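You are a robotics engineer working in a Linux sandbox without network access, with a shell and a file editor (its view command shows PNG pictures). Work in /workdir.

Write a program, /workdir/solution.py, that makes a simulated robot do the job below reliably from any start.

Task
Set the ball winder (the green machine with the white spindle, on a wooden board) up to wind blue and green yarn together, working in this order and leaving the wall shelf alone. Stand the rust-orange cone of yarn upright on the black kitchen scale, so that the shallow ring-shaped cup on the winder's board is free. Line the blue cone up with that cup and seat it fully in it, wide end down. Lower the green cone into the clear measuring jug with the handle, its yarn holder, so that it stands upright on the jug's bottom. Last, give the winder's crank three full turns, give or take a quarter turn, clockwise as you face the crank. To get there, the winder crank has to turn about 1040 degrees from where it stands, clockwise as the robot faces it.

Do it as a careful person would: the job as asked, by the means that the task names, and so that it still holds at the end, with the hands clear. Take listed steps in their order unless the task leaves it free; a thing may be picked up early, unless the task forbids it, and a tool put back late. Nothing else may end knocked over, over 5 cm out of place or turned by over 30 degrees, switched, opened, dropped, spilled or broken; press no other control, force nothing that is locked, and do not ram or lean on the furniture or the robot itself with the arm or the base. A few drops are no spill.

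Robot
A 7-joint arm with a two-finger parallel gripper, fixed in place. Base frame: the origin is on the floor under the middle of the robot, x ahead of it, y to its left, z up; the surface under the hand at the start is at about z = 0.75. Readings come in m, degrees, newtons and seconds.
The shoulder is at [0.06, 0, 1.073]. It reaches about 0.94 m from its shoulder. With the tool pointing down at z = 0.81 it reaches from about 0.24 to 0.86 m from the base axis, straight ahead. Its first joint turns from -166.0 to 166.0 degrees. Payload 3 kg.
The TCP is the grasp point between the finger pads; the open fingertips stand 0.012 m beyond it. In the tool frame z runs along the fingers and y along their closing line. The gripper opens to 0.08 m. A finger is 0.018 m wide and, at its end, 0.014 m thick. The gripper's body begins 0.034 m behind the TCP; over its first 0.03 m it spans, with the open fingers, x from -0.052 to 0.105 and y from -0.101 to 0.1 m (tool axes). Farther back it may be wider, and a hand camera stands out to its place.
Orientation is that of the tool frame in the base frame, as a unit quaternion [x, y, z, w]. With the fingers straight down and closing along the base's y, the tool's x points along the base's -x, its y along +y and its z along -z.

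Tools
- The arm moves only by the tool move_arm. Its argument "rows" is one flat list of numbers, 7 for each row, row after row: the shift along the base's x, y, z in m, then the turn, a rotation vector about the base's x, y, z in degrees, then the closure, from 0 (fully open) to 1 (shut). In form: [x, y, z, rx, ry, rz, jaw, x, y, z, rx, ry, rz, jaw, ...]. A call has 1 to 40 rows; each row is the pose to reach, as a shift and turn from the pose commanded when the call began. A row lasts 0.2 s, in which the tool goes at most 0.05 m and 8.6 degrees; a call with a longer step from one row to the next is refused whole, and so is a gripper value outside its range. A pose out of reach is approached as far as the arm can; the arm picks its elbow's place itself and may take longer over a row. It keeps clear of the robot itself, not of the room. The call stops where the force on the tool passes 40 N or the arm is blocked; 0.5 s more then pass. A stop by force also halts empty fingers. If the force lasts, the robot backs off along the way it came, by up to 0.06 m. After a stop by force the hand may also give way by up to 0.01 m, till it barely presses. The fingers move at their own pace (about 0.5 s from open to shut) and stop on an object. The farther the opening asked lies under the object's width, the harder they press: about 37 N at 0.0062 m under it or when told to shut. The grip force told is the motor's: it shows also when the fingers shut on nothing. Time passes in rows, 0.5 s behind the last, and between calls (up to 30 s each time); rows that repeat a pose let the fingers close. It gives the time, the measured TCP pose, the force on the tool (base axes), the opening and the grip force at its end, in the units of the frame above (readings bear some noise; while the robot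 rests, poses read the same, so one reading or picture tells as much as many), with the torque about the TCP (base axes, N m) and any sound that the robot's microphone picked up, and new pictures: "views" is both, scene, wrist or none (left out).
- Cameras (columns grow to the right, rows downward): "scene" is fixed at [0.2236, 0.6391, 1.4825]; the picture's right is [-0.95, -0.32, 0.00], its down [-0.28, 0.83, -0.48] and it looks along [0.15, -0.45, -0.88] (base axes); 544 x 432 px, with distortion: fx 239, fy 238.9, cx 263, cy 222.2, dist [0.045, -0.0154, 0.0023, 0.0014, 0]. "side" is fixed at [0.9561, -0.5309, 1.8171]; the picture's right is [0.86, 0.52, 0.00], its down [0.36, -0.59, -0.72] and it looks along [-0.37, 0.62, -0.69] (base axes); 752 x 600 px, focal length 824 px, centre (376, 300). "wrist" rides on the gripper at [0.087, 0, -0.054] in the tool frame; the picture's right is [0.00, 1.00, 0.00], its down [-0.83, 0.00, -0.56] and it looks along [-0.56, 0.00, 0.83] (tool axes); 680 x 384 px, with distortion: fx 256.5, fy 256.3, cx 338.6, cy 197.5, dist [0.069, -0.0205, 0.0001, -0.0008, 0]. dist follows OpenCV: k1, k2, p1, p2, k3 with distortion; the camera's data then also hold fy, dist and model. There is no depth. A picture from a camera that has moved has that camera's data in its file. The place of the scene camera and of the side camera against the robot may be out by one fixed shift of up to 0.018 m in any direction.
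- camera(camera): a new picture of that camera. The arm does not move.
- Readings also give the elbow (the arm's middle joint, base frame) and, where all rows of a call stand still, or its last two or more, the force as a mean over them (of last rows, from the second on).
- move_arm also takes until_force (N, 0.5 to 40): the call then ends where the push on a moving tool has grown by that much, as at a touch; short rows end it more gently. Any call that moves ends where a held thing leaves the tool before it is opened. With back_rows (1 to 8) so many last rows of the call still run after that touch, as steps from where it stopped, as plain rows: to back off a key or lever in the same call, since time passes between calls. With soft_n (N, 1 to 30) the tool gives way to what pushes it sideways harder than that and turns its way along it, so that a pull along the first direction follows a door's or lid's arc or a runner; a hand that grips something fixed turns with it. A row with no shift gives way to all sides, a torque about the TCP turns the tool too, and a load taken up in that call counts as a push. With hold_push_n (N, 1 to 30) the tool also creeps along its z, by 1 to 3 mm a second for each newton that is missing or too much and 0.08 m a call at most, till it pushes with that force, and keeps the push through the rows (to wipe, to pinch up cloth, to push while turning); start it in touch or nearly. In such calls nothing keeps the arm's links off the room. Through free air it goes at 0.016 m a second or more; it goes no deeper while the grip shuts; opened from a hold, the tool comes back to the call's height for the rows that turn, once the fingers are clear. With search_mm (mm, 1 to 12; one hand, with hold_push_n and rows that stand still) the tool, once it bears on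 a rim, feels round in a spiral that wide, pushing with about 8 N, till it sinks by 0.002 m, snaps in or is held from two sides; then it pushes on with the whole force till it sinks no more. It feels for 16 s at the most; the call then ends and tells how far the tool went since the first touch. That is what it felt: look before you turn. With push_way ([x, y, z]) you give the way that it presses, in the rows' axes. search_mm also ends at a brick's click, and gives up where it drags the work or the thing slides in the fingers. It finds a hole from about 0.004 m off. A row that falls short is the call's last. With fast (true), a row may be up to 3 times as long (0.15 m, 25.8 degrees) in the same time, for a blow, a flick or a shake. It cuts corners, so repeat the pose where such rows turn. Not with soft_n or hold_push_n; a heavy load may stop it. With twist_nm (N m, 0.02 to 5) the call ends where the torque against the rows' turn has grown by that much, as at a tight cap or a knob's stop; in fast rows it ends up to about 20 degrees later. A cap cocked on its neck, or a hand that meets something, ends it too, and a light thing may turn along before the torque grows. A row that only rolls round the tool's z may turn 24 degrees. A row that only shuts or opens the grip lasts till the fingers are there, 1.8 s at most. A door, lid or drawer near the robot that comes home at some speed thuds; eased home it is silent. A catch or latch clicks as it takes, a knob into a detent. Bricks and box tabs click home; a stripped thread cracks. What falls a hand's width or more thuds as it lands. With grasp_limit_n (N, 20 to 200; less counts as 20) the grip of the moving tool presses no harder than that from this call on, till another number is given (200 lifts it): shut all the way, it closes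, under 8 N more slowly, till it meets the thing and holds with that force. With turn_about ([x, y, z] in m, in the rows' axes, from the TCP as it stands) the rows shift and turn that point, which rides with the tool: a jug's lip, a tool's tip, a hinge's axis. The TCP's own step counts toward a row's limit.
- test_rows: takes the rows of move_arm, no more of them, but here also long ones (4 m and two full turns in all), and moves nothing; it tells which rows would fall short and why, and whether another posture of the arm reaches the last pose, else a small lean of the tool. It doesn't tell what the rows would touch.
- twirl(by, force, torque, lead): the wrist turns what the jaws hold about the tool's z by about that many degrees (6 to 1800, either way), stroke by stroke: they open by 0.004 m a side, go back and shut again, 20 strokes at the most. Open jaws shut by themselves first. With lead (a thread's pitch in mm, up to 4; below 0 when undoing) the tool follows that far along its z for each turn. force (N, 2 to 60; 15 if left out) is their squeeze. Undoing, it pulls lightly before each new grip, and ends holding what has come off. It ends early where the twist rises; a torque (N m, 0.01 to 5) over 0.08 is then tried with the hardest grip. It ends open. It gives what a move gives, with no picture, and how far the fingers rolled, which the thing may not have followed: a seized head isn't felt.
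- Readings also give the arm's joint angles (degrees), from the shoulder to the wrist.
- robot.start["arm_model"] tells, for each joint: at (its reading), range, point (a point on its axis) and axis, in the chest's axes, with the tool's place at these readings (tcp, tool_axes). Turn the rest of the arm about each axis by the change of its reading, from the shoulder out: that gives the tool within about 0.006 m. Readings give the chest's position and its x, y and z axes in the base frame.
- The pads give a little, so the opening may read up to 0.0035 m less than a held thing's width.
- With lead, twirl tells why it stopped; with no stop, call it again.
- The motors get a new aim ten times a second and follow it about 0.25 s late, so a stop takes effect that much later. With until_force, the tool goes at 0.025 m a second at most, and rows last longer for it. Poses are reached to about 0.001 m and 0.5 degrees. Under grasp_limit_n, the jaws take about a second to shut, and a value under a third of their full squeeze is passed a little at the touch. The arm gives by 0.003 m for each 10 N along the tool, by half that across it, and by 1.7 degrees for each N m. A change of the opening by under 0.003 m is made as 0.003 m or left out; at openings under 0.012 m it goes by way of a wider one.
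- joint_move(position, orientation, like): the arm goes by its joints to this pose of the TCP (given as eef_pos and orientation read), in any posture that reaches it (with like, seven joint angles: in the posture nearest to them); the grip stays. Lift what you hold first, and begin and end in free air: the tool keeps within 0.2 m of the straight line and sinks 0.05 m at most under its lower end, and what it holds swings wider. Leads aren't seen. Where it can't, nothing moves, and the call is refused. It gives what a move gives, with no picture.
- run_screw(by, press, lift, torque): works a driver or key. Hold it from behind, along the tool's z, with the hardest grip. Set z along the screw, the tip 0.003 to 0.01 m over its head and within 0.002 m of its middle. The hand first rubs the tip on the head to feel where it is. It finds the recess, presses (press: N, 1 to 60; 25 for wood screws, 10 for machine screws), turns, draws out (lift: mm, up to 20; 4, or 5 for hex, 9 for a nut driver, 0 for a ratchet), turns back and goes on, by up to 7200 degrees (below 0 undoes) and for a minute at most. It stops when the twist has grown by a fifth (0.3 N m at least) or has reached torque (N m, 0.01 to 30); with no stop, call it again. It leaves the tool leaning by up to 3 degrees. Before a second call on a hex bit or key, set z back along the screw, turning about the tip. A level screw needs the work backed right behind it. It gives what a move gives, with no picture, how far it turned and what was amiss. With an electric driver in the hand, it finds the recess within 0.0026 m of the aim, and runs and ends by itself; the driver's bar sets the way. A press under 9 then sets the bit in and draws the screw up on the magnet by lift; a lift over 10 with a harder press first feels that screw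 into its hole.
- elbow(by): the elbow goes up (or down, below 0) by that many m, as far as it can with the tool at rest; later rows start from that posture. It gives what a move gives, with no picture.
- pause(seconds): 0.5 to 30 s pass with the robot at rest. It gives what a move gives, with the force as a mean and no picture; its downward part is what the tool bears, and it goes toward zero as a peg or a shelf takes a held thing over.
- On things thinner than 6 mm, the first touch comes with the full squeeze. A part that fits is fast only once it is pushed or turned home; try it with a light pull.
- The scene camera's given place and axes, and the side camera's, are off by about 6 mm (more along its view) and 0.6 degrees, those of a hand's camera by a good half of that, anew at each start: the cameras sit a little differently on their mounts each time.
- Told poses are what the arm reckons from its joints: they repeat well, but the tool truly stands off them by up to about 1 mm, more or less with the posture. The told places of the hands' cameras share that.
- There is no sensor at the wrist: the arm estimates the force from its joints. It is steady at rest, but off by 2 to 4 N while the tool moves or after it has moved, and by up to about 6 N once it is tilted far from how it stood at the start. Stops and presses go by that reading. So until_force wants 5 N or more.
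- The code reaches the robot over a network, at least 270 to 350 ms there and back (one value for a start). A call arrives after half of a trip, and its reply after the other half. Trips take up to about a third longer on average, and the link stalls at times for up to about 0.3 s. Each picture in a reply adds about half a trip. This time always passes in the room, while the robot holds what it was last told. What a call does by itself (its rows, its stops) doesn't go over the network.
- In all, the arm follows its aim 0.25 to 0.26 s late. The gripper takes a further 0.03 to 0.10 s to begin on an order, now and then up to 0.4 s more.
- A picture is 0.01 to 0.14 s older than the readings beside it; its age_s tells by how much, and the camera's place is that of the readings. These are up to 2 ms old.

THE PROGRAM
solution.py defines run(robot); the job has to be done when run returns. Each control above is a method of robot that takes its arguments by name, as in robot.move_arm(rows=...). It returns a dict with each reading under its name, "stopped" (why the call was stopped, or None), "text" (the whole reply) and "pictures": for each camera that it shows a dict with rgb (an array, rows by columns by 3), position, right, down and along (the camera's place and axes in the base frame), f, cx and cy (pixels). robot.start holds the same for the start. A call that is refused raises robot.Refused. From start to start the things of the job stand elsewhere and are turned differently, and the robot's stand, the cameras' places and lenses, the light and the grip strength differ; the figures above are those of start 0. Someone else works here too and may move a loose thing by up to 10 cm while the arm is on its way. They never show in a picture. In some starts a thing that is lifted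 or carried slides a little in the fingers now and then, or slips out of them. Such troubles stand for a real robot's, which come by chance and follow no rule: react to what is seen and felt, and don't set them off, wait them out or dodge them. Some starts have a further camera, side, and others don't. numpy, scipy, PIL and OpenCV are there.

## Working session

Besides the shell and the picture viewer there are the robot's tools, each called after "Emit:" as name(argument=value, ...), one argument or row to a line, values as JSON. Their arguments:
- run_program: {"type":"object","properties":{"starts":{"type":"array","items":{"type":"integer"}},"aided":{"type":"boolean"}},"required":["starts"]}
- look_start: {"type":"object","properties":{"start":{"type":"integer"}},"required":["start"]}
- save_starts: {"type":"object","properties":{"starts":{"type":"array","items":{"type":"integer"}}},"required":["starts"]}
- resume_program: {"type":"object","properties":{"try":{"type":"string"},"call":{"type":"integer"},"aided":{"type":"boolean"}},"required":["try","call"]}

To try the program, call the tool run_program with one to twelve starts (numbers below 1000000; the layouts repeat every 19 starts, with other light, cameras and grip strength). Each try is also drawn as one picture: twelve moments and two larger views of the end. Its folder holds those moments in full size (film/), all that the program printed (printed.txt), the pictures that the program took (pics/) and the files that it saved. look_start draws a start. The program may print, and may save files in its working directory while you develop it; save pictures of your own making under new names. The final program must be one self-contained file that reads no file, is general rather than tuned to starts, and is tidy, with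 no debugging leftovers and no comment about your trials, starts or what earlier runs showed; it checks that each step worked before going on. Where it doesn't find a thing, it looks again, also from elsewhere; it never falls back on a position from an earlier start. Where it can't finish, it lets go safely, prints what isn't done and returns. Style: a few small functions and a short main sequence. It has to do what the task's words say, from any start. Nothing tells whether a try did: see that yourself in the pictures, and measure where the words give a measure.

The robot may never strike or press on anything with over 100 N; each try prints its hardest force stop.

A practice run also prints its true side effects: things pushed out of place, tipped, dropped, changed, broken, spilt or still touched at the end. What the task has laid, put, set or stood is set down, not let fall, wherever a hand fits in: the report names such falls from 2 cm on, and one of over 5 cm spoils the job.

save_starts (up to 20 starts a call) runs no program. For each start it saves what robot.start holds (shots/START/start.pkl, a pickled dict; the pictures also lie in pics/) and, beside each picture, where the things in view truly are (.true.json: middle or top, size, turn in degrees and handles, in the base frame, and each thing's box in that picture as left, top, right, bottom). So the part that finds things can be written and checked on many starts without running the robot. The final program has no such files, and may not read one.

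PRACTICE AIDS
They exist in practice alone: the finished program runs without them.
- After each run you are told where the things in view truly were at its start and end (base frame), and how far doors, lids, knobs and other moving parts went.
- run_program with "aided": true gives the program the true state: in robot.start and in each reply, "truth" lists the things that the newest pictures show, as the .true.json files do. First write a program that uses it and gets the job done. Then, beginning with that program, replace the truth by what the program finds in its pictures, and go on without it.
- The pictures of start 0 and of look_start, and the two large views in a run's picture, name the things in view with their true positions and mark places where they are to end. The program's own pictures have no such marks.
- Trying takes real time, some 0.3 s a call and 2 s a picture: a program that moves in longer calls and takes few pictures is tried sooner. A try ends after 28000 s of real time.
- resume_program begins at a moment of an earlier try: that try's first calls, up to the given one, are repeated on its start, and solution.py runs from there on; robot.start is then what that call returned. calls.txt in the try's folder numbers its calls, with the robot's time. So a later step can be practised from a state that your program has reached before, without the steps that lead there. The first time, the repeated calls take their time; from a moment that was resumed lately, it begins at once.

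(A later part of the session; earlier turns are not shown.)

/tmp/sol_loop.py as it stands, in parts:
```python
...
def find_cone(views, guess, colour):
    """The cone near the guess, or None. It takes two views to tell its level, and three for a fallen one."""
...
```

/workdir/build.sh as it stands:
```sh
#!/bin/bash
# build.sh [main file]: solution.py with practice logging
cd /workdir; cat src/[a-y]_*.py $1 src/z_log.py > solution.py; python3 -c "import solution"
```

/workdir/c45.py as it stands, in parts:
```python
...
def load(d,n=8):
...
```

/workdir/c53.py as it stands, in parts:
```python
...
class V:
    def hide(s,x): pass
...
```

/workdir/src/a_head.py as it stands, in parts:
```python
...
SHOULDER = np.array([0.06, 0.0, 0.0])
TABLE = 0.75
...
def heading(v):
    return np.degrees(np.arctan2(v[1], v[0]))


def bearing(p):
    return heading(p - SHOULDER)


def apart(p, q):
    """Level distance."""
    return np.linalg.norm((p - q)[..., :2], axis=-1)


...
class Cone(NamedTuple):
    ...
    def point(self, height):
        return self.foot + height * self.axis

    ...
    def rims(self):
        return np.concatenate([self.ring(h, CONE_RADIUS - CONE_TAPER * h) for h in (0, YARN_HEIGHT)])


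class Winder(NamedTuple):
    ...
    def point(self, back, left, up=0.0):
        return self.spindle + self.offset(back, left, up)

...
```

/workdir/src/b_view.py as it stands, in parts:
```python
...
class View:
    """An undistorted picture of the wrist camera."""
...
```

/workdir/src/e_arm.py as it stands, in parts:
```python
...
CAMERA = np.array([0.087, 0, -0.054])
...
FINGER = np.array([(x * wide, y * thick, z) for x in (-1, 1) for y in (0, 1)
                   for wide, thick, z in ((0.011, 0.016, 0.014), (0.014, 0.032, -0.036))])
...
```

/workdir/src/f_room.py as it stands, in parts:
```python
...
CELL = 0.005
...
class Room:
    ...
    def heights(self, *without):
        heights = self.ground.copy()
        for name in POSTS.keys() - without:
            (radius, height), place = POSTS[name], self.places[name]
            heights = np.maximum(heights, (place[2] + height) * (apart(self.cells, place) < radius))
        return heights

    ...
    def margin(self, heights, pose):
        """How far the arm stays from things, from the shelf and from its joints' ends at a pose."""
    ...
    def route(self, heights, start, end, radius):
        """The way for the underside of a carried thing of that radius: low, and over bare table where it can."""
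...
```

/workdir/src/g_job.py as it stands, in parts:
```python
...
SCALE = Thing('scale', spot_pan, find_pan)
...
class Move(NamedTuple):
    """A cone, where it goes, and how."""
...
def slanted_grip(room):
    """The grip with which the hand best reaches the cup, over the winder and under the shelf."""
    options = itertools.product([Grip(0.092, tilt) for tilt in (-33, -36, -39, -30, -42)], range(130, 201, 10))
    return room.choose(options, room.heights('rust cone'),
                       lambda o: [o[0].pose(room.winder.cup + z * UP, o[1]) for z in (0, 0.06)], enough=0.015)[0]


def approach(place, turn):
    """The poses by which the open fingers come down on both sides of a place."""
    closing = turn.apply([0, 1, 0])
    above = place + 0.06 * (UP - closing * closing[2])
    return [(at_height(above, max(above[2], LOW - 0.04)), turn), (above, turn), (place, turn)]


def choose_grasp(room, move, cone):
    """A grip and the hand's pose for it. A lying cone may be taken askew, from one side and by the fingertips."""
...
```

View /workdir/runs/054_start30019/film.png

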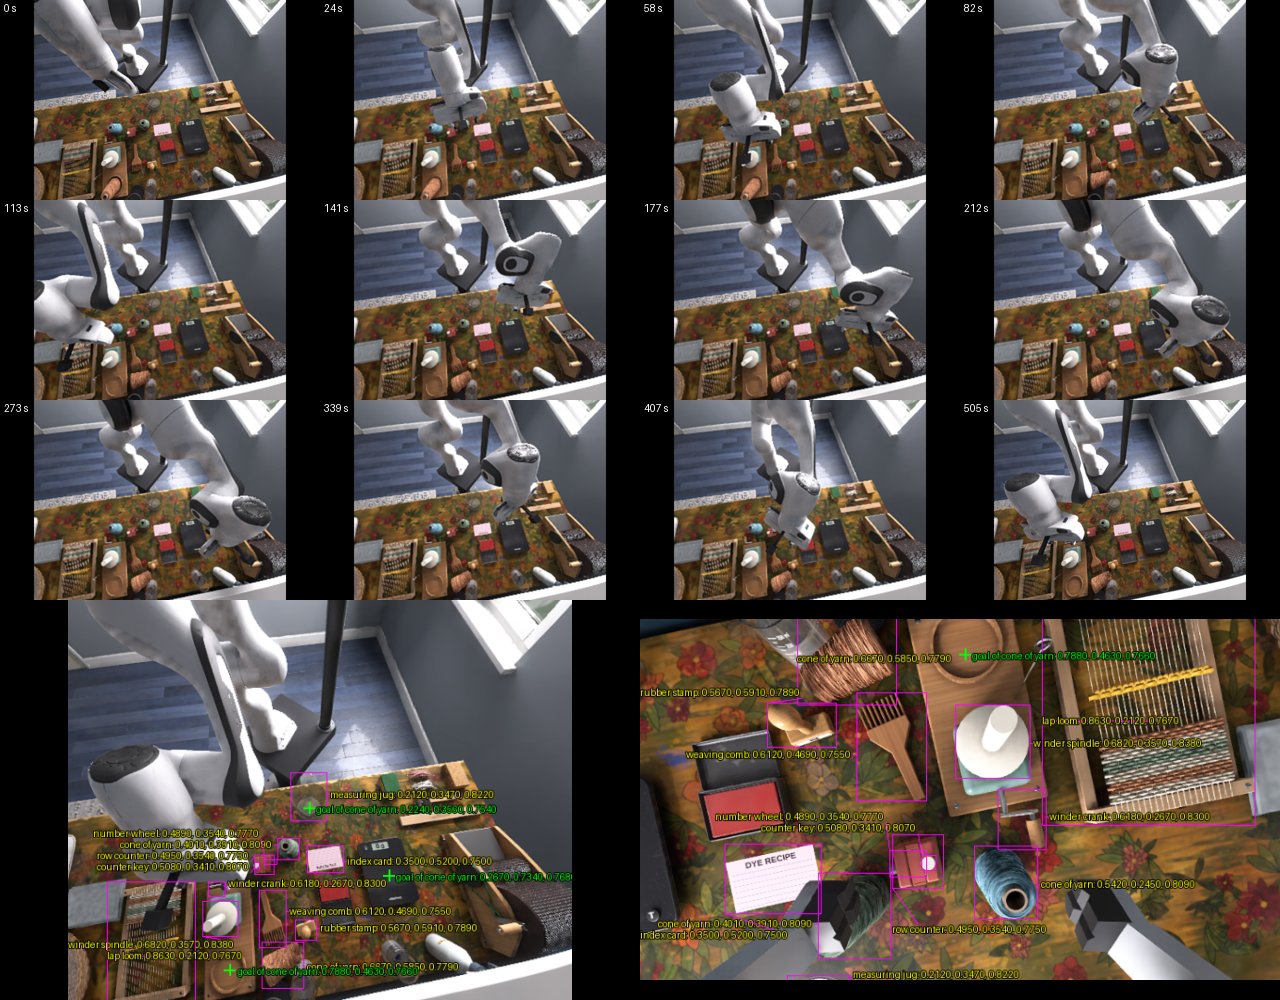

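```bash
cd /workdir && cat src/z_log.py && cat mkres.py && cat rs.py && cat c45.py && cat c53.py
```

```text
# ---- practice logging
import pickle, time
class Spy:
    def __init__(s, robot):
        s.r=robot; s.start=robot.start; s.Refused=robot.Refused; s.pics=[]; s.last=robot.start; s.f=open('log.txt','w'); s.n=0; s.tag=''; s.S={}; s.truth(robot.start)
    def say(s,*a): print(*a,file=s.f,flush=True)
    def truth(s,r):
        for o in r.get('truth') or []:
            k=o['name']; p=np.array(o.get('centre',o.get('top',[0,0,0])))
            if k in('lock of wool','dye jug','winder spindle') or p[2]>1.2: continue
            if k=='cone of yarn':
                s.say('      cone',p,'tilt',o['tilt'],'yaw',o['yaw'],'rel',((p-np.array(s.last['eef_pos']))*1000).round()); continue
            if k=='winder crank': s.say('      crank',o['now']); continue
            if k in s.S and np.linalg.norm(s.S[k]-p)>0.002: s.say('      MOVED',k,s.S[k],'->',p)
            s.S[k]=p
    def __getattr__(s,name):
        def call(**kw):
            s.n+=1
            try: r=getattr(s.r,name)(**kw)
            except s.Refused as e:
                s.say(s.n,name,'REFUSED',e); raise
            who=[f.function for f in inspect.stack()[1:8] if f.function not in('follow','go','call','run','real_run','look') and f.function[0] not in '_<'][:3]
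            if name=='camera':
                s.pics.append(dict(n=s.n,who=who,pic=r['pictures'][kw['camera']],p=s.last['eef_pos'],q=s.last['orientation'],w=s.last['gripper_width'],truth=r.get('truth'),tag=s.tag))
                s.say(s.n,'PIC',len(s.pics)-1,*who); s.truth(r)
            else:
                s.last=r; p=np.array(r['eef_pos']); R=Rot.from_quat(r['orientation']); e=R.as_euler('ZXY',degrees=True)
                s.say(s.n,f"t{r['clock']:.0f}",name[:5],len(kw.get('rows',[]))//7,'/'.join(who),p.round(3).tolist(),f"r{apart(p,SHOULDER):.2f} tw{twist(p,R):.0f} ti{(360-e[2])%360-180:.0f}",'w',r['gripper_width'],'F',r['wrist_force'],'q',np.round(r['joint angles']).astype(int).tolist(),(r['stopped'] or '')[:80], ' '.join(l for l in r['text'].split('\n') if 'sound' in l or 'short' in l)[:150])
            return r
        return call
    def save(s): pickle.dump(s.pics,open('log.pkl','wb'))
import inspect
real_run=run
def run(robot):
    global SPY
    SPY=Spy(robot); t=time.process_time()
    try: real_run(SPY)
    finally:
        SPY.save(); print('calls',SPY.n,'pics',len(SPY.pics),'clock',SPY.last['clock'],'cpu',round(time.process_time()-t))
def DEBUG(*a):
    SPY.say('        .',a[0],*[round(float(x),2) for x in a[1:]]) if a[0]!='margin' or a[1]<9.99 or inspect.stack()[2].function not in('<listcomp>','carry') else None
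# mkres.py run_dir colour: harness that resumes at a cone step with the room rebuilt from that try's pictures
import base64,zlib,c45
from c45 import *
d,colour=sys.argv[1:3]; cams=[]
class Cam(Camera):
    def __init__(s): super().__init__(); cams.append(s)
c45.Camera=Cam
room=load(d); cam=cams[0]
st=pickle.load(open('shots/1/start.pkl','rb'))
D=dict(model=st['arm_model'],winder=[x.tolist() for x in room.winder],places={k:v.tolist() for k,v in room.places.items()},ground=room.ground.astype(np.float32))
steps={'rust':'rust_onto_scale','blue':'blue_into_cup','green':'green_into_jug'}
open('exp_res.py','w').write(f'''
def run(robot):
    import pickle,base64,zlib
    d=pickle.loads(zlib.decompress(base64.b64decode({base64.b64encode(zlib.compress(pickle.dumps(D)))!r})))
    robot.start=dict(robot.start,arm_model=d['model'])
    arm=Arm(robot); room=Room.__new__(Room); room.chain=arm.chain; room.winder=Winder(*map(np.array,d['winder']))
    room.places={{k:np.array(v) for k,v in d['places'].items()}}; room.cells=grid(at_height(SHOULDER,TABLE),1.05,CELL); room.ground=np.float64(d['ground']).round(4)
    if '{colour}'=='green': room.places['blue cone']=room.places['cup']
    room.places['{colour} cone']=at_height(arm.position,TABLE); arm.opening=arm.width
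    arm.camera.mount=np.array({cam.mount.tolist()}); arm.camera.cast=np.array({cam.cast.tolist()})
    try: {steps[colour]}(arm,room); print('done')
    except Unfinished as e: print('FAILED',e)
''')
# summary of a run folder: trouble lines only
import sys,re,glob
for d in sorted(glob.glob(f'/workdir/runs/{sys.argv[1]}_*')):
    L=open(d+'/log.txt').read().split('\n'); out=[]; sc={}
    for l in L:
        m=re.match(r'\s+\. (\w+) (.*)',l)
        if m: sc.setdefault(m[1],[]).append(m[2].split()[0] if m[1] not in('jug','knob') else str(max(map(float,m[2].split()))) if m[1]=='jug' else m[2].split()[1])
        elif 'MOVED' in l or 'REFUSED' in l or re.search(r'tilt ([3-9]|\d\d)',l): out.append(re.sub(' +',' ',l).split('rel')[0][:110])
        elif ('stopped' in l and 'set_down' not in l and 'let_go' not in l) or 'short' in l or 'out of reach' in l: out.append(re.sub(r' q \[.*?\]','',l).replace('stopped in row','STOP').replace('/move_cone','').replace('move_ ','').replace(', ',',').replace('the held thing left the tool; the commanded pose','LOST')[:135])
        elif 'set_down' in l and 'stopped' in l: m=re.search(r', ([.\d]+)\] r.* w ([.\d]+)',l); sc.setdefault('down',[]).append(m[1]+'/'+m[2])
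    print('==',d.split('/')[-1],open(d+'/printed.txt').read().strip().split('\n')[-1],'| winds',sum('pick/wind' in l for l in L),'picks',sum('grip/pick' in l and 'w 0.05' in l for l in L))
    print('  ',' | '.join(k+' '+' '.join(v if k=='down' else sorted(v,key=float)[:2]) for k,v in sc.items() if k not in('stand','winder')))
    last=None
    for o in out:
        if o[:40]!=last: print('  ',o)
        last=o[:40]
# rebuilds the room of a finished try from its pictures
import json,glob,pickle,sys,numpy as np
from PIL import Image
import solution as S
from solution import *
S.DEBUG=lambda *a:None
def load(d,n=8):
    cam=Camera(); views=[]
    for f in sorted(glob.glob(d+'/pics/*_wrist.json'))[1:n+1]:
        p=json.load(open(f)); p['rgb']=np.array(Image.open(f[:-5]+'.png').convert('RGB'))
        v=View(p,cam); R=np.array([p['right'],p['down'],p['along']]).T@np.linalg.inv(np.array([[0,1,0],[-0.83,0,-0.56],[-0.56,0,0.83]]).T)
        turn=Rot.from_matrix(R); pos=np.array(p['position'])-turn.apply(CAMERA)
        for side in(-1,1): v.hide(pos+turn.apply((FINGER+(0,0.04,0))*(1,side,1)))
        views.append(v)
    cam.balance(views[:5]); cam.calibrate(views); winder=find_winder(views)
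    places={t.name:spotted(t,views) for t in(SCALE,MEASURING_JUG)}
    for c in('blue','green'): places[f'{c} cone']=spotted(CONES[c],views,partial(find_standing,colour=c,reach=0.03))
    st=pickle.load(open('shots/1/start.pkl','rb'))
    room=Room(Chain(st),views,winder,{**places,'cup':winder.cup,'rust cone':places['scale']})
    return room
if __name__=='__main__':
    room=load('runs/034_start2015'); pickle.dump(room,open('room2015.pkl','wb'))
    H=room.heights('blue cone')
    for y in(-0.4923,-0.4924,-0.4925,-0.4926):
        w=room.route(H,np.array([0.0897,y,0.75]),room.places['cup'],0.045)
        print(y,len(w),w[-3:].round(3).tolist())
# kinematic fuzz of whole recoveries: every pose on the way is checked against shelf and map
from c45 import *
import os,inspect,io,contextlib
part=int(sys.argv[1]); N=int(sys.argv[2]); rng=np.random.default_rng(part+int(sys.argv[3]) if len(sys.argv)>3 else part)
st=pickle.load(open('shots/1/start.pkl','rb'))
def track(ch,q,position,turn):
    q=q.copy(); lim=ch.limits.copy(); lim[3,1]-=0.14; W=np.array([1,1,0.5,1,1,1,1])
    for it in range(80):
        turns,shifts=ch.frames(q); tcp,tool=turns[6]@ch.tcp+shifts[6],turns[6]@ch.tool
        error=np.r_[position-tcp,0.2*Rot.from_matrix(turn.as_matrix()@tool.T).as_rotvec()]
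        if np.linalg.norm(error)<1e-3 and it>1: return q
        axes,points=np.einsum('nij,nj->ni',turns,ch.axes),np.einsum('nij,nj->ni',turns,ch.points)
        J=np.c_[np.cross(axes,tcp-points-shifts),0.2*axes]; w=W.copy()
        for _ in range(3):
            A=J*w[:,None]; step=w*np.linalg.solve(A@A.T+1e-5*np.eye(7),A@error); bad=((q+step)>lim[:,1])&(q>lim[:,1]-1e-3)|((q+step)<lim[:,0])&(q<lim[:,0]+1e-3)
            if not bad.any(): break
            w[bad]=0
        q=np.clip(q+step*min(1,0.2/max(np.abs(step).max(),1e-9)),*lim.T)
    return q if np.linalg.norm(error)<5e-3 else None
class Fake:
    class Refused(Exception): pass
    def __init__(s,room,cone,name):
        s.room,s.cone,s.name=room,cone,name; s.ch=room.chain; s.w=0.08; s.rel=None; s.worst={}; s.notes=[]
        p=at_height(SHOULDER+0.5*unit(bearing(cone.foot)),HIGH); s.p,s.t=p,attitude(bearing(p)+150,-33); s.q=s.ch.solve(s.p,s.t)
        s.start={**st,**s.reply()}; s.H=room.heights(name,'jug' if name=='green cone' else name)
    def reply(s,stop=None): return {'eef_pos':s.p,'orientation':s.t.as_quat(),'gripper_width':s.w,'joint angles':np.degrees(s.q),'stopped':stop}
    def check(s,q,p,t):
        turns,shifts=s.ch.frames(q); r=s.room
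        c=np.r_[p+t.apply(HAND[:,:3]),s.ch.forearm[:,:3]@turns[4].T+shifts[4]]; rad=np.r_[HAND[:,3],s.ch.forearm[:,3]]
        shelf=(np.hypot(np.maximum(SHELF_FRONT-(c-r.winder.spindle)@r.winder.along,0),np.maximum(np.abs(c[:,2]-1.215)-0.015,0))-rad).min()
        around=grid(np.zeros(3),0.08,0.01).reshape(-1,3); above=c[:,2:]-r.under(s.H,c[:,None]+around)
        things=(np.hypot(apart(around,0),np.maximum(above,0)).min(1)-rad).min()
        for k,v in(('shelf',shelf),('things',things)):
            if v<s.worst.get(k,(9,))[0]:
                who=[f.function for f in inspect.stack(0)[2:9] if f.function not in('follow','go')][:3]
                s.worst[k]=(round(float(v),3),'/'.join(who),p.round(2).tolist())
    def move_arm(s,rows,**k):
        p0,t0=s.p,s.t
        for r in np.reshape(rows,(-1,7)):
            p,t=p0+r[:3],Rot.from_rotvec(r[3:6],degrees=True)*t0; q=s.ch.solve(p,t)
            if q is None or np.abs(q-s.q).max()>0.8: q=track(s.ch,s.q,p,t)
            if q is None and VERB: print('   at',np.degrees(s.q).round(),'fresh now',np.degrees(s.ch.solve(s.p,s.t)).round() if s.ch.solve(s.p,s.t) is not None else None,'next',np.degrees(s.ch.solve(p,t)).round() if s.ch.solve(p,t) is not None else None,inspect.stack(0)[2].function,'tw %.0f'%twist(s.p,s.t),file=sys.stderr)
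            if q is None: s.notes.append('short:'+inspect.stack(0)[2].function+str(p.round(2))+'r%.2f tw%.0f'%(apart(p,SHOULDER),twist(p,t))+str(t.as_euler('ZXY',degrees=True)[1:].round())); return s.reply('short')
            if s.rel and k.get('until_force'):
                low=Cone(p+t.apply(s.rel[0]),t.apply(s.rel[1])); floor=s.room.places[s.target][2] if apart(low.foot,s.room.places[s.target])<0.03 else TABLE
                if low.rims()[:,2].min()<floor:
                    s.p=p+(floor-low.rims()[:,2].min())*UP; s.t=t; s.cone=Cone(s.p+t.apply(s.rel[0]),low.axis); return s.reply('touch')
            s.p,s.t,s.q=p,t,q; s.check(q,p,t)
            if s.rel: s.cone=Cone(p+t.apply(s.rel[0]),t.apply(s.rel[1]))
            if r[6]==1 and not s.rel: s.rel=(t.inv().apply(s.cone.foot-p),t.inv().apply(s.cone.axis)); s.w=0.054
            if r[6]<1:
                s.w=0.08*(1-r[6])
                if s.rel:
                    s.rel=None; c=s.cone
                    s.cone=Cone(c.foot) if c.tilt<30 else lying(c.foot,heading(c.axis))
                    if VERB: print('  released',s.cone.foot.round(3),'r%.2f'%apart(s.cone.foot,SHOULDER),'heading rel %.0f'%(heading(c.axis)-bearing(c.foot)),'tilt %.0f'%c.tilt,file=sys.stderr)
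                    s.notes.append('stood' if c.tilt<30 else 'laid%.0f'%c.tilt)
        return s.reply()
    def joint_move(s,position,orientation,like):
        p,t=np.array(position),Rot.from_quat(orientation); q=s.ch.solve(p,t)
        if q is None: q=np.radians(like)
        for x in np.linspace(s.q,q,8): s.check(x,*s.ch.pose(x))
        s.p,s.t,s.q=p,t,q; return s.reply()
def lying(foot,h): return Cone(at_height(foot,TABLE+0.0358),unit(h)*np.cos(0.1)-np.sin(0.1)*UP)
class V:
    def hide(s,x): pass
Arm.look=lambda s:V(); S.find_standing=lambda *a,**k:True
cg=S.choose_grasp
def spy(room,move,cone):
    g,p=cg(room,move,cone)
    if VERB: print('  grasp',g,p and 'tw %.0f'%twist(*p),p and 'm %.3f'%min(room.margin(room.heights(move.cone.name),x) for x in approach(*p)),file=sys.stderr)
    return g,p
S.choose_grasp=spy
th=Room.thread
def spy2(self,H,o):
    r=th(self,H,o)
    if VERB and r is None: print('  no way: best margins',[round(1000*max(self.margin(H,p) for row in t for p in row)) for t in o],'z',[round(t[0][0][0][2],2) for t in o],file=sys.stderr)
    return r
Room.thread=spy2
ok=n=0; VERB=os.environ.get('ONLY')
for d in sorted(glob.glob('runs/03[34]_start20*'))[part::2]:
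    f='rooms/'+d[-4:]+'.pkl'; os.makedirs('rooms',exist_ok=True)
    if not os.path.exists(f): continue
    room=pickle.load(open(f,'rb')); g=slanted_grip(room); base=dict(room.places)
    for k in range(N):
        colour=('rust','blue','green')[k%3]; name=colour+' cone'; room.places=dict(base); tn={'rust':'scale','blue':'cup','green':'jug'}[colour]
        if colour=='green': room.places['blue cone']=base['cup']
        a=base['cup'] if colour=='rust' else base[name]; H=room.heights(name); Hw=widened(H,0.025)
        for _ in range(3000):
            c=lying(a+rng.uniform()*(base[tn]-a)+rng.normal(0,0.06,3),rng.uniform(0,360))
            if room.under(Hw,np.array([c.point(h) for h in(0,0.05,0.1)])).max()<=TABLE+0.011 and 0.27<apart(c.foot,SHOULDER)<0.9: break
        else: continue
        if VERB and '%s%s%.0f'%(d[-2:],colour[0],heading(c.axis)) not in VERB.split(): continue
        R=Fake(room,c,name); R.target=tn; room.places[name]=at_height(c.foot,TABLE); arm=Arm(R)
        S.CONES[colour]=Thing(name,lambda v:[R.cone.foot],lambda v,g:R.cone)
        T=Thing(tn,lambda v:[base[tn]],lambda v,g:base[tn])
        m=Move(colour,T,0.02,g) if colour!='green' else Move('green',T,0.014,Grip(0.101,0),0,0.055,TABLE+JUG_HEIGHT-0.045)
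        try:
            with contextlib.redirect_stdout(io.StringIO()): move_cone(arm,room,m)
            res='ok'
        except Unfinished: res='FAIL'
        n+=1; ok+=res=='ok'
        if res!='ok' or R.worst['shelf'][0]<0 or R.worst['things'][0]<-0.013 or len(R.notes)>4 or any('short' in x for x in R.notes):
            print(d[-4:],colour,c.foot[:2].round(3),'h%.0f'%heading(c.axis),res,R.notes[:4],[(k,v) for k,v in R.worst.items() if v[0]<(0 if k=='shelf' else -0.013)],flush=True)
print('cases',n,'ok',ok)
```

```bash
cd /workdir && ls runs/054_start30019/pics | head -60 | tr '\n' ' '; cat mont.py
```

```text
000_scene.json 000_scene.png 000_side.json 000_side.png 000_wrist.json 000_wrist.png 002_wrist.json 002_wrist.png 005_wrist.json 005_wrist.png 007_wrist.json 007_wrist.png 009_wrist.json 009_wrist.png 012_wrist.json 012_wrist.png 016_wrist.json 016_wrist.png 019_wrist.json 019_wrist.png 021_wrist.json 021_wrist.png 025_wrist.json 025_wrist.png 028_wrist.json 028_wrist.png 030_wrist.json 030_wrist.png 036_wrist.json 036_wrist.png 038_wrist.json 038_wrist.png 049_wrist.json 049_wrist.png 054_wrist.json 054_wrist.png 057_wrist.json 057_wrist.png 059_wrist.json 059_wrist.png 075_wrist.json 075_wrist.png 080_wrist.json 080_wrist.png 085_wrist.json 085_wrist.png 088_wrist.json 088_wrist.png 091_wrist.json 091_wrist.png 096_wrist.json 096_wrist.png 098_wrist.json 098_wrist.png 103_wrist.json 103_wrist.png 106_wrist.json 106_wrist.png 108_wrist.json 108_wrist.png import sys,cv2,numpy as np
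def mont(files,out,cols,scale=1.0):
    ims=[cv2.imread(f) if isinstance(f,str) else f for f in files]
    h=max(i.shape[0] for i in ims); w=max(i.shape[1] for i in ims)
    rows=(len(ims)+cols-1)//cols
    M=np.zeros((rows*h,cols*w,3),np.uint8)
    for k,i in enumerate(ims):
        M[k//cols*h:k//cols*h+i.shape[0],k%cols*w:k%cols*w+i.shape[1]]=i
    if scale!=1: M=cv2.resize(M,None,fx=scale,fy=scale,interpolation=cv2.INTER_AREA if scale<1 else cv2.INTER_CUBIC)
    cv2.imwrite(out,M)
if __name__=='__main__':
    mont(sys.argv[4:],sys.argv[1],int(sys.argv[2]),float(sys.argv[3]))
```

```bash
cd /workdir && P=runs/054_start30019/pics && python3 mont.py pics/m.png 2 1 $P/038_wrist.png $P/054_wrist.png $P/057_wrist.png $P/059_wrist.png $P/080_wrist.png $P/085_wrist.png && ./build.sh
```

```text
(no output)
```

View /workdir/pics/m.png

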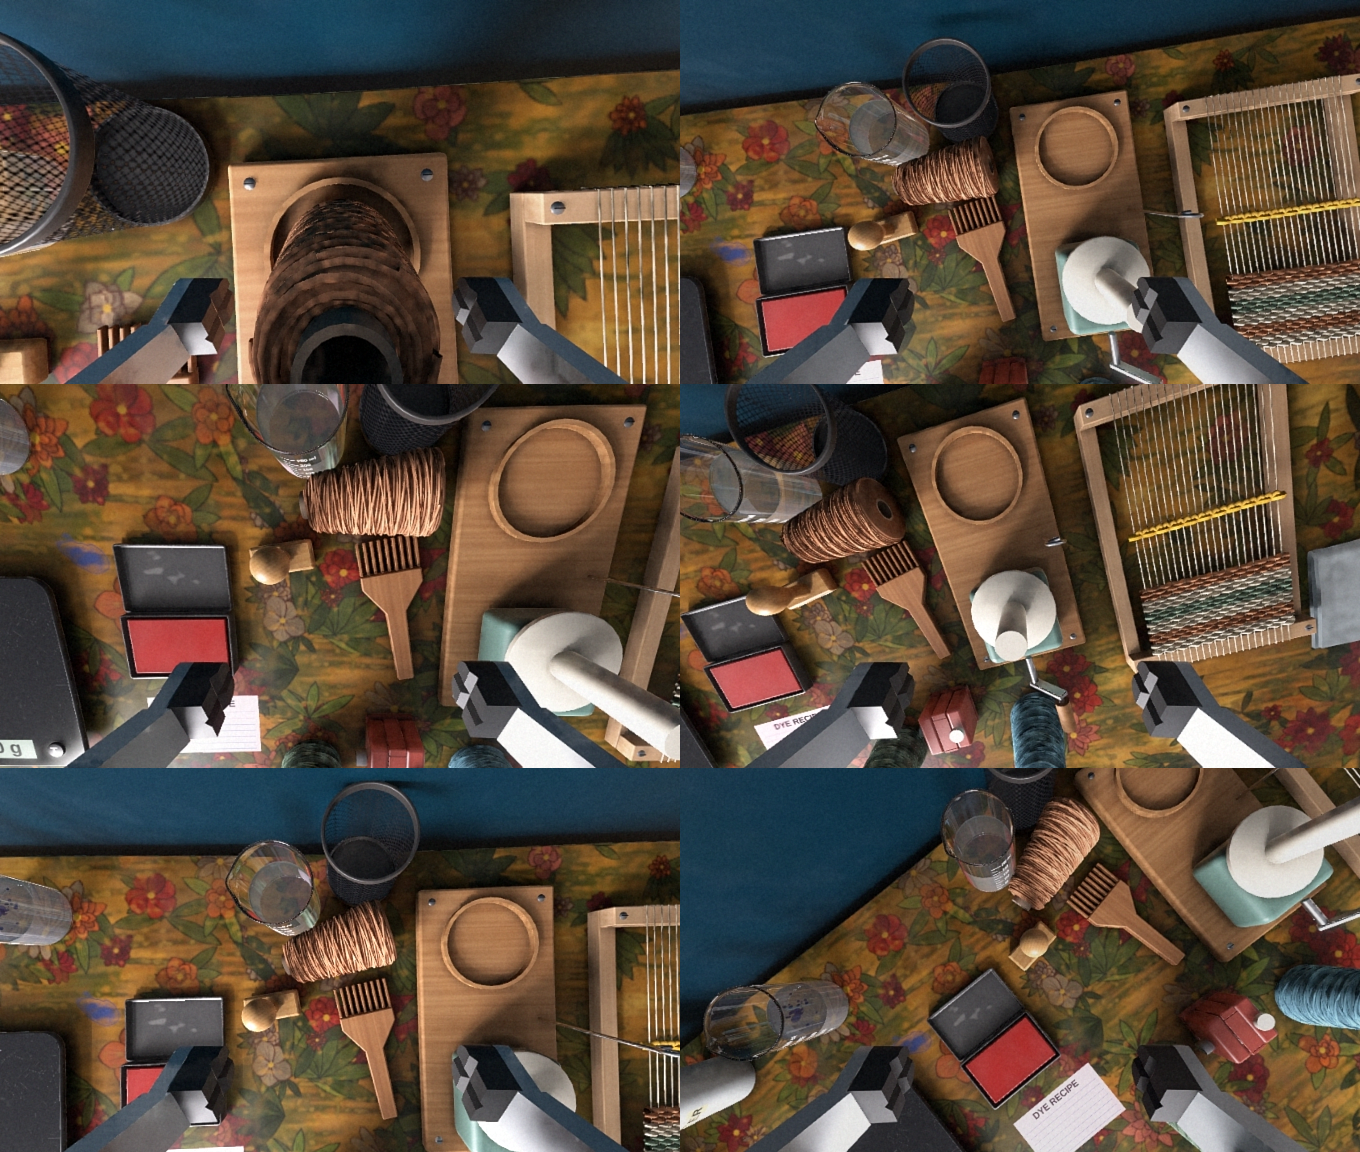

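Emit:
run_program(
  starts=[30019,30018],
  aided=true,
)

```text
start 30019: the program ran to its end; ended at 453 s after 202 calls; force stops 0; side effects: none; picture: runs/055_start30019/film.png
truly, at the start (base frame, m): cone of yarn middle [0.788, 0.463, 0.825], turned -45.0 degrees; kitchen scale pan top [0.267, 0.734, 0.768], turned -45.0 degrees; cone of yarn middle [0.542, 0.245, 0.809], turned 74.0 degrees; cone cup of the ball winder top [0.788, 0.463, 0.766], turned -45.0 degrees; cone of yarn middle [0.401, 0.391, 0.809], turned -154.0 degrees; dye jug top [0.224, 0.356, 0.754], turned -145.0 degrees; winder crank middle [0.618, 0.267, 0.83], turned to 40.0 degrees (shut 0.0, open 360.0); measuring jug middle [0.212, 0.347, 0.822], turned -145.0 degrees; counter key middle [0.508, 0.341, 0.807], slid to -0.0 (shut 0.0, open 0.005); number wheel middle [0.489, 0.354, 0.777], turned to -0.0 degrees (shut 0.0, open 360.0); row counter middle [0.495, 0.354, 0.775], turned -45.0 degrees
truly, at the end (base frame, m): cone of yarn middle [0.268, 0.732, 0.827], turned -63.0 degrees; kitchen scale pan top [0.267, 0.734, 0.768], turned -45.0 degrees; cone of yarn middle [0.789, 0.468, 0.825], turned 161.0 degrees; cone cup of the ball winder top [0.788, 0.463, 0.766], turned -45.0 degrees; cone of yarn middle [0.223, 0.357, 0.813], turned 43.0 degrees; dye jug top [0.224, 0.356, 0.754], turned -145.0 degrees; winder crank middle [0.61, 0.275, 0.837], turned to 1093.6 degrees (shut 0.0, open 360.0); winder spindle middle [0.682, 0.357, 0.838], turned to 5467.8 degrees (shut 0.0, open 360.0); counter key middle [0.508, 0.341, 0.807], slid to -0.0 (shut 0.0, open 0.005); lap loom middle [0.863, 0.212, 0.767], turned -45.0 degrees; row counter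 middle [0.495, 0.354, 0.775], turned -45.0 degrees; number wheel middle [0.489, 0.354, 0.777], turned to -0.0 degrees (shut 0.0, open 360.0); yellow weft row middle [0.871, 0.221, 0.781], slid to 0.06 (shut 0.0, open 0.09); weaving comb middle [0.601, 0.474, 0.755], turned -45.0 degrees; rubber stamp middle [0.573, 0.587, 0.789], turned -45.0 degrees
truly, parts that move: winder crank turns from 0 (shut) to 360 (open) degrees: 40 at the start, 40 to 1093.6 on the way, 1093.6 at the end; counter key slides from 0 (shut) to 5 (open) mm: -0 at the start, -0 to -0 on the way, -0 at the end; number wheel turns from 0 (shut) to 360 (open) degrees: -0 at the start, -0 to -0 on the way, -0 at the end; kitchen scale tare button slides from 0 (shut) to 2 (open) mm: -0 at the start, -0 to -0 on the way, -0 at the end; winder spindle turns from 0 (shut) to 360 (open) degrees: 200 at the start, 200 to 5467.8 on the way, 5467.8 at the end; mister trigger turns from 0 (shut) to 20 (open) degrees: -0 at the start, -0 to -0 on the way, -0 at the end; carder feed roller turns from 0 (shut) to 360 (open) degrees: 0 at the start, 0 to 0 on the way, 0 at the end; carder drum crank turns from 0 (shut) to 360 (open) degrees: 0 at the start, 0 to 0 on the way, 0 at the end
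done: rust cone onto the scale
the blue cone slipped out of the fingers
done: blue cone into the cup
done: green cone into the jug
done: three turns of the crank
calls 202 pics 50 clock 451.7 cpu 35

start 30018: the program ran to its end; ended at 424 s after 183 calls; force stops 0; side effects: none; picture: runs/055_start30018/film.png
truly, at the start (base frame, m): cone of yarn middle [0.717, 0.605, 0.825], turned -45.0 degrees; kitchen scale pan top [0.196, 0.875, 0.768], turned -45.0 degrees; cone of yarn middle [0.218, 0.39, 0.809], turned 8.0 degrees; cone cup of the ball winder top [0.717, 0.605, 0.766], turned -45.0 degrees; cone of yarn middle [0.292, 0.518, 0.809], turned -88.0 degrees; dye jug top [0.089, 0.539, 0.754], turned 34.0 degrees; winder crank middle [0.548, 0.408, 0.83], turned to 40.0 degrees (shut 0.0, open 360.0); counter key middle [0.437, 0.482, 0.807], slid to -0.0 (shut 0.0, open 0.005); number wheel middle [0.418, 0.495, 0.777], turned to -0.0 degrees (shut 0.0, open 360.0); row counter middle [0.424, 0.495, 0.775], turned -45.0 degrees; winder spindle middle [0.611, 0.499, 0.838], turned to 200.0 degrees (shut 0.0, open 360.0)
truly, at the end (base frame, m): cone of yarn middle [0.193, 0.849, 0.827], turned -27.0 degrees; kitchen scale pan top [0.196, 0.875, 0.768], turned -45.0 degrees; cone of yarn middle [0.718, 0.605, 0.825], turned 77.0 degrees; cone cup of the ball winder top [0.717, 0.605, 0.766], turned -45.0 degrees; cone of yarn middle [0.09, 0.537, 0.813], turned -77.0 degrees; dye jug top [0.089, 0.539, 0.754], turned 34.0 degrees; winder crank middle [0.542, 0.414, 0.835], turned to 1101.8 degrees (shut 0.0, open 360.0); winder spindle middle [0.611, 0.499, 0.838], turned to 5508.8 degrees (shut 0.0, open 360.0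); counter key middle [0.437, 0.482, 0.807], slid to -0.0 (shut 0.0, open 0.005); lap loom middle [0.792, 0.354, 0.767], turned -45.0 degrees; row counter middle [0.424, 0.495, 0.775], turned -45.0 degrees; number wheel middle [0.418, 0.495, 0.777], turned to -0.0 degrees (shut 0.0, open 360.0); yellow weft row middle [0.801, 0.363, 0.781], slid to 0.06 (shut 0.0, open 0.09); weaving comb middle [0.53, 0.615, 0.755], turned -45.0 degrees; stirring stick middle [0.578, 0.645, 1.235], turned -45.0 degrees; rubber stamp middle [0.502, 0.729, 0.789], turned -45.0 degrees
truly, parts that move: winder crank turns from 0 (shut) to 360 (open) degrees: 40 at the start, 40 to 1101.8 on the way, 1101.8 at the end; counter key slides from 0 (shut) to 5 (open) mm: -0 at the start, -0 to -0 on the way, -0 at the end; number wheel turns from 0 (shut) to 360 (open) degrees: -0 at the start, -0 to -0 on the way, -0 at the end; winder spindle turns from 0 (shut) to 360 (open) degrees: 200 at the start, 200 to 5508.8 on the way, 5508.8 at the end; kitchen scale tare button slides from 0 (shut) to 2 (open) mm: -0 at the start, -0 to -0 on the way, -0 at the end; yellow weft row slides from 0 (shut) to 90 (open) mm: 60 at the start, 60 to 60 on the way, 60 at the end; carder feed roller turns from 0 (shut) to 360 (open) degrees: 0 at the start, 0 to 0 on the way, 0 at the end
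done: rust cone onto the scale
done: blue cone into the cup
done: green cone into the jug
done: three turns of the crank
calls 183 pics 43 clock 423.1 cpu 32
```

```bash
cd /workdir && for c in rust blue green; do echo $c slips $(cat runs/0[3-5]*/printed.txt | grep -c "$c cone slipped") tries-with-fall $(grep -l "$c cone had fallen" runs/0[3-5]*/printed.txt | tr '\n' ' ') regrip $(grep -l "$c cone needs" runs/0[3-5]*/printed.txt | tr '\n' ' '); done; ls -d runs/0[3-5]* | wc -l; python3 rs.py 055; grep -n -A3 "deliver" runs/055_start30018/log.txt | cut -c1-220 | head -20
```

```text
rust slips 11 tries-with-fall runs/041_start30002/printed.txt runs/052_start30002/printed.txt runs/054_start30018/printed.txt runs/054_start30019/printed.txt regrip runs/054_start30018/printed.txt
blue slips 10 tries-with-fall runs/034_start2015/printed.txt runs/039_start2015/printed.txt regrip runs/034_start2015/printed.txt
green slips 6 tries-with-fall regrip
80
== 055_start30018 calls 183 pics 43 clock 423.1 cpu 32 | winds 0 picks 3
   pan 0.44 0.79 | jug 0.19 0.22 | margin -0.78 2.71 | lean 0.14 0.84 | down 0.867/0.0537 0.858/0.0545 | cup 0.62 0.69 | knob 0.43 0.45
    cone [0.193 0.86 0.871] tilt 14 yaw -26.0 
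== 055_start30019 calls 202 pics 50 clock 451.7 cpu 35 | winds 0 picks 4
   pan 0.42 0.8 | jug 0.28 0.38 | margin 2.13 4.5 | lean 0.4 0.48 | down 0.861/0.0536 0.858/0.0533 | cup 0.51 0.61 | knob 0.62 0.77
   77 t167 27 carry/deliver [0.465,0.238,0.91] r0.47 tw117 ti-33 w 0.0 F [0.1,-2.9,0.3] STOP 5: LOST is now the me 
105:30 t81 move_ 33 carry/deliver/move_cone [0.196, 0.873, 0.904] r0.88 tw160 ti-33 w 0.0537 F [2.6, 1.8, 1.6] q [83, 65, -2, 51, -17, 34, -147]  
106:31 PIC 11 deliver move_cone rust_onto_scale
107-      cone [0.193 0.86  0.871] tilt 14 yaw -26.0 rel [ -3. -13. -33.]
108-      cone [0.218 0.39  0.809] tilt 0 yaw 8.0 rel [  22. -483.  -95.]
109-      cone [0.292 0.518 0.809] tilt 0 yaw -88.0 rel [  96. -355.  -95.]
--
112:32 t85 move_ 4 set_down/deliver/move_cone [0.195, 0.876, 0.867] r0.89 tw160 ti-33 w 0.0537 F [1.8, 1.2, 3.8] q [83, 71, -2, 45, -17, 34, -147] stopped in row 3: the force on the tool changed by as much as was asked; 
113-33 t87 move_ 4 grip/release/set_down [0.195, 0.876, 0.867] r0.89 tw160 ti-33 w 0.0798 F [1.2, 1.4, 3.2] q [83, 71, -2, 45, -17, 34, -147]  
114:34 t90 move_ 3 release/set_down/deliver [0.196, 0.876, 0.927] r0.89 tw160 ti-33 w 0.0798 F [1.2, 1.6, 2.4] q [83, 64, -1, 49, -18, 37, -148]  
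115-        . margin 19.73
116-        . margin 4.5
117-        . margin 6.97
--
280:79 t183 move_ 26 carry/deliver/move_cone [0.718, 0.605, 0.903] r0.89 tw180 ti-33 w 0.0545 F [2.6, 3.0, -0.4] q [30, 71, 27, 45, -35, 35, -167]  
281:80 PIC 26 deliver move_cone blue_into_cup
282-      cone [0.193 0.849 0.827] tilt 0 yaw -27.0 rel [-525.  244.  -76.]
283-      cone [0.718 0.604 0.87 ] tilt 1 yaw 77.0 rel [ -0.  -1. -33.]
284-      cone [0.292 0.518 0.809] tilt 0 yaw -88.0 rel [-426.  -87.  -94.]
--
287:81 t187 move_ 4 set_down/deliver/move_cone [0.719, 0.605, 0.858] r0.89 tw180 ti-33 w 0.0545 F [1.3, 4.7, 4.2] q [32, 78, 26, 40, -35, 34, -168] stopped in row 3: the force on the tool changed by as much as was asked;
```

```bash
cd /workdir && cat > c56.py <<'E'
from c45 import *
import c45,cv2
d='runs/054_start30019'; cams=[]
class Cam(Camera):
    def __init__(s): super().__init__(); cams.append(s)
c45.Camera=Cam
room=load(d); cam=cams[0]; pickle.dump(room,open('room30019.pkl','wb'))
def view(n):
    p=json.load(open(f'{d}/pics/{n:03d}_wrist.json')); p['rgb']=np.array(Image.open(f'{d}/pics/{n:03d}_wrist.png').convert('RGB'))
    v=View(p,cam); R=np.array([p['right'],p['down'],p['along']]).T@np.linalg.inv(np.array([[0,1,0],[-0.83,0,-0.56],[-0.56,0,0.83]]).T)
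    turn=Rot.from_matrix(R); pos=np.array(p['position'])-turn.apply(CAMERA)
    for side in(-1,1): v.hide(pos+turn.apply((FINGER+(0,0.04,0))*(1,side,1)))
    return v
move=Move('rust',SCALE,0.04,slanted_grip(room)); H=room.heights('rust cone'); cones=[]
for ns in((54,57,59),(80,85,88)):
    c=find_cone([view(n) for n in ns],np.array([0.67,0.57,0.75]),'rust'); cones.append(c)
    print(c.foot.round(3),c.point(0.059).round(3),'tilt %.0f head %.0f bearing %.0f r %.3f'%(c.tilt,heading(c.axis),bearing(c.foot),apart(c.point(0.09),SHOULDER)))
    g,p=choose_grasp(room,move,c); print(g,p and (p[0].round(3),p[1].as_euler('ZXY',degrees=True).round(),[round(room.margin(H,x),3) for x in approach(*p)]))
pickle.dump(cones,open('cones30019.pkl','wb'))
way=room.route(H,room.places['cup'],room.places['scale'],0.045); print(way.round(3))
img=cv2.applyColorMap(np.uint8(np.clip((H-TABLE)/0.12,0,1)*255),cv2.COLORMAP_JET); img=cv2.resize(img,None,fx=5,fy=5,interpolation=0)
px=lambda p:tuple(np.int32((p-room.cells[0,0])[[1,0]]/CELL*5+2).tolist())
for a,b in zip(way,way[1:]): cv2.line(img,px(a),px(b),(255,255,255),2)
for c in cones: cv2.polylines(img,[cv2.convexHull(np.array([px(p) for p in c.rims()]))],True,(255,0,255),2)
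cv2.imwrite('pics/m.png',img[1100:2100,1100:2100][::-1,::-1])
E
python3 c56.py
```

```text
[0.704 0.534 0.792] [0.661 0.573 0.782] tilt 100 head 138 bearing 40 r 0.829
Grip(height=0.06, tilt=100, lean=0) (array([0.659, 0.569, 0.789]), array([ 169.,  -30., -179.]), [np.float64(0.023), np.float64(0.004), np.float64(-0.007)])
[0.716 0.559 0.786] [0.664 0.586 0.78 ] tilt 96 head 153 bearing 40 r 0.832
None None
[[0.787 0.464 0.811]
 [0.76  0.478 0.811]
 [0.73  0.483 0.811]
 [0.7   0.485 0.811]
 [0.67  0.488 0.811]
 [0.64  0.489 0.811]
 [0.61  0.486 0.811]
 [0.58  0.477 0.795]
 [0.55  0.479 0.795]
 [0.52  0.493 0.795]
 [0.49  0.51  0.795]
 [0.46  0.515 0.795]
 [0.43  0.515 0.795]
 [0.4   0.523 0.813]
 [0.37  0.546 0.813]
 [0.34  0.575 0.813]
 [0.317 0.605 0.813]
 [0.299 0.635 0.813]
 [0.276 0.665 0.813]
 [0.267 0.695 0.813]
 [0.268 0.732 0.813]]
```

View /workdir/pics/m.png

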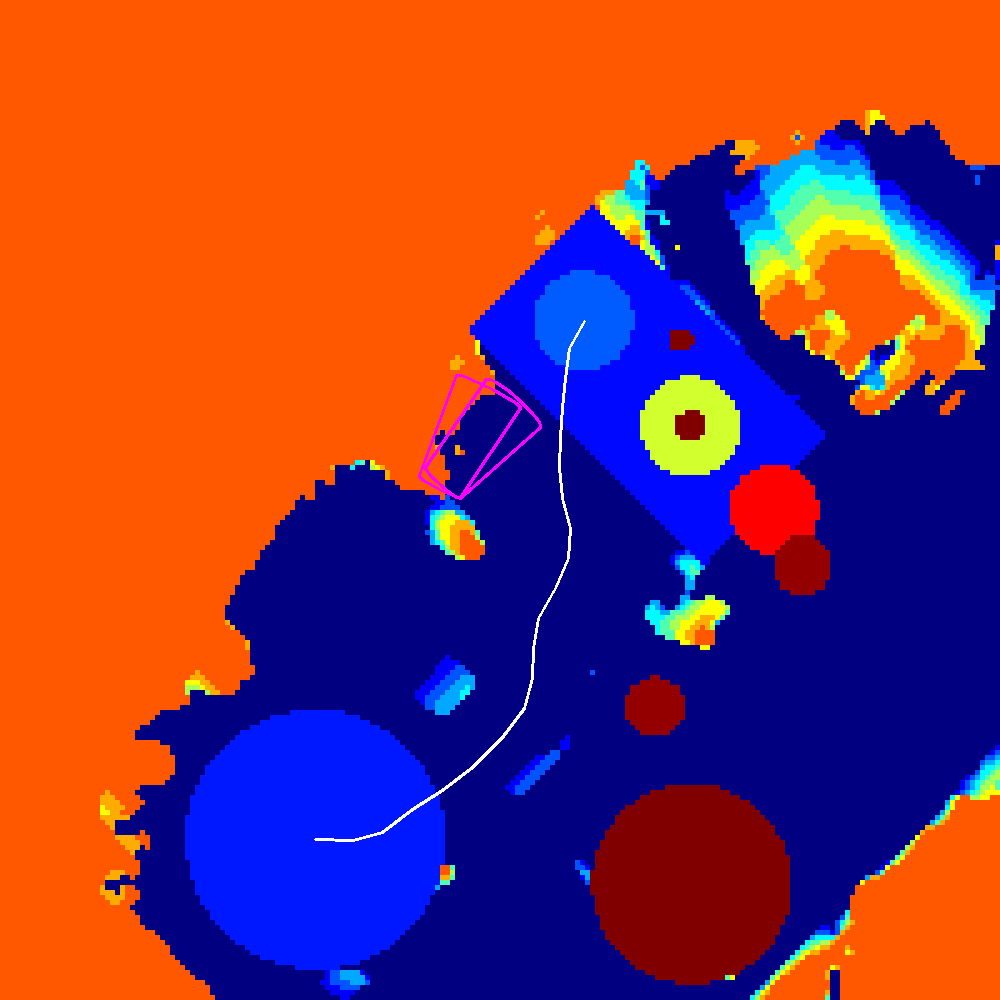

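```bash
cd /workdir && sed -n 18,75p runs/054_start30018/calls.txt | tr '\n' ';' ; ls runs/054_start30018/pics/*wrist.png | sed -n 10,30p | xargs -n1 basename | tr '\n' ' '; python3 mont.py pics/m.png 3 0.75 $(ls runs/054_start30018/pics/*wrist.png | sed -n 13,24p)
```

```text
18 41.1 s joint_move;19 43.9 s move_arm;20 44.3 s camera;21 49.1 s move_arm;22 49.5 s camera;23 52.5 s move_arm;24 52.8 s camera;25 57.2 s move_arm;26 60.9 s move_arm;27 62.7 s move_arm;28 76.6 s move_arm;29 81.0 s move_arm;30 83.7 s move_arm;31 85.6 s move_arm;32 89.1 s move_arm;33 91.7 s move_arm;34 94.6 s joint_move;35 97.5 s move_arm;36 97.8 s camera;37 102.5 s move_arm;38 102.9 s camera;39 105.2 s move_arm;40 105.5 s camera;41 108.8 s move_arm;42 109.2 s camera;43 113.6 s move_arm;44 113.9 s camera;45 116.3 s move_arm;46 116.7 s camera;47 120.0 s move_arm;48 120.5 s camera;49 124.2 s move_arm;50 126.7 s joint_move;51 129.2 s joint_move;52 131.5 s move_arm;53 137.5 s move_arm;54 139.3 s move_arm;55 147.0 s move_arm;56 149.6 s move_arm;57 152.0 s move_arm;58 154.6 s joint_move;59 157.5 s move_arm;60 159.6 s move_arm;61 159.9 s camera;62 164.6 s move_arm;63 164.9 s camera;64 167.3 s move_arm;65 167.7 s camera;66 170.9 s move_arm;67 171.2 s camera;68 176.9 s move_arm;69 182.9 s move_arm;70 184.7 s move_arm;71 189.4 s move_arm;72 193.9 s move_arm;73 195.9 s move_arm;74 197.8 s move_arm;75 201.3 s move_arm;025_wrist.png 028_wrist.png 030_wrist.png 048_wrist.png 051_wrist.png 053_wrist.png 056_wrist.png 058_wrist.png 061_wrist.png 063_wrist.png 081_wrist.png 083_wrist.png 086_wrist.png 088_wrist.png 104_wrist.png 107_wrist.png 109_wrist.png 111_wrist.png 113_wrist.png 122_wrist.png 124_wrist.png 
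```

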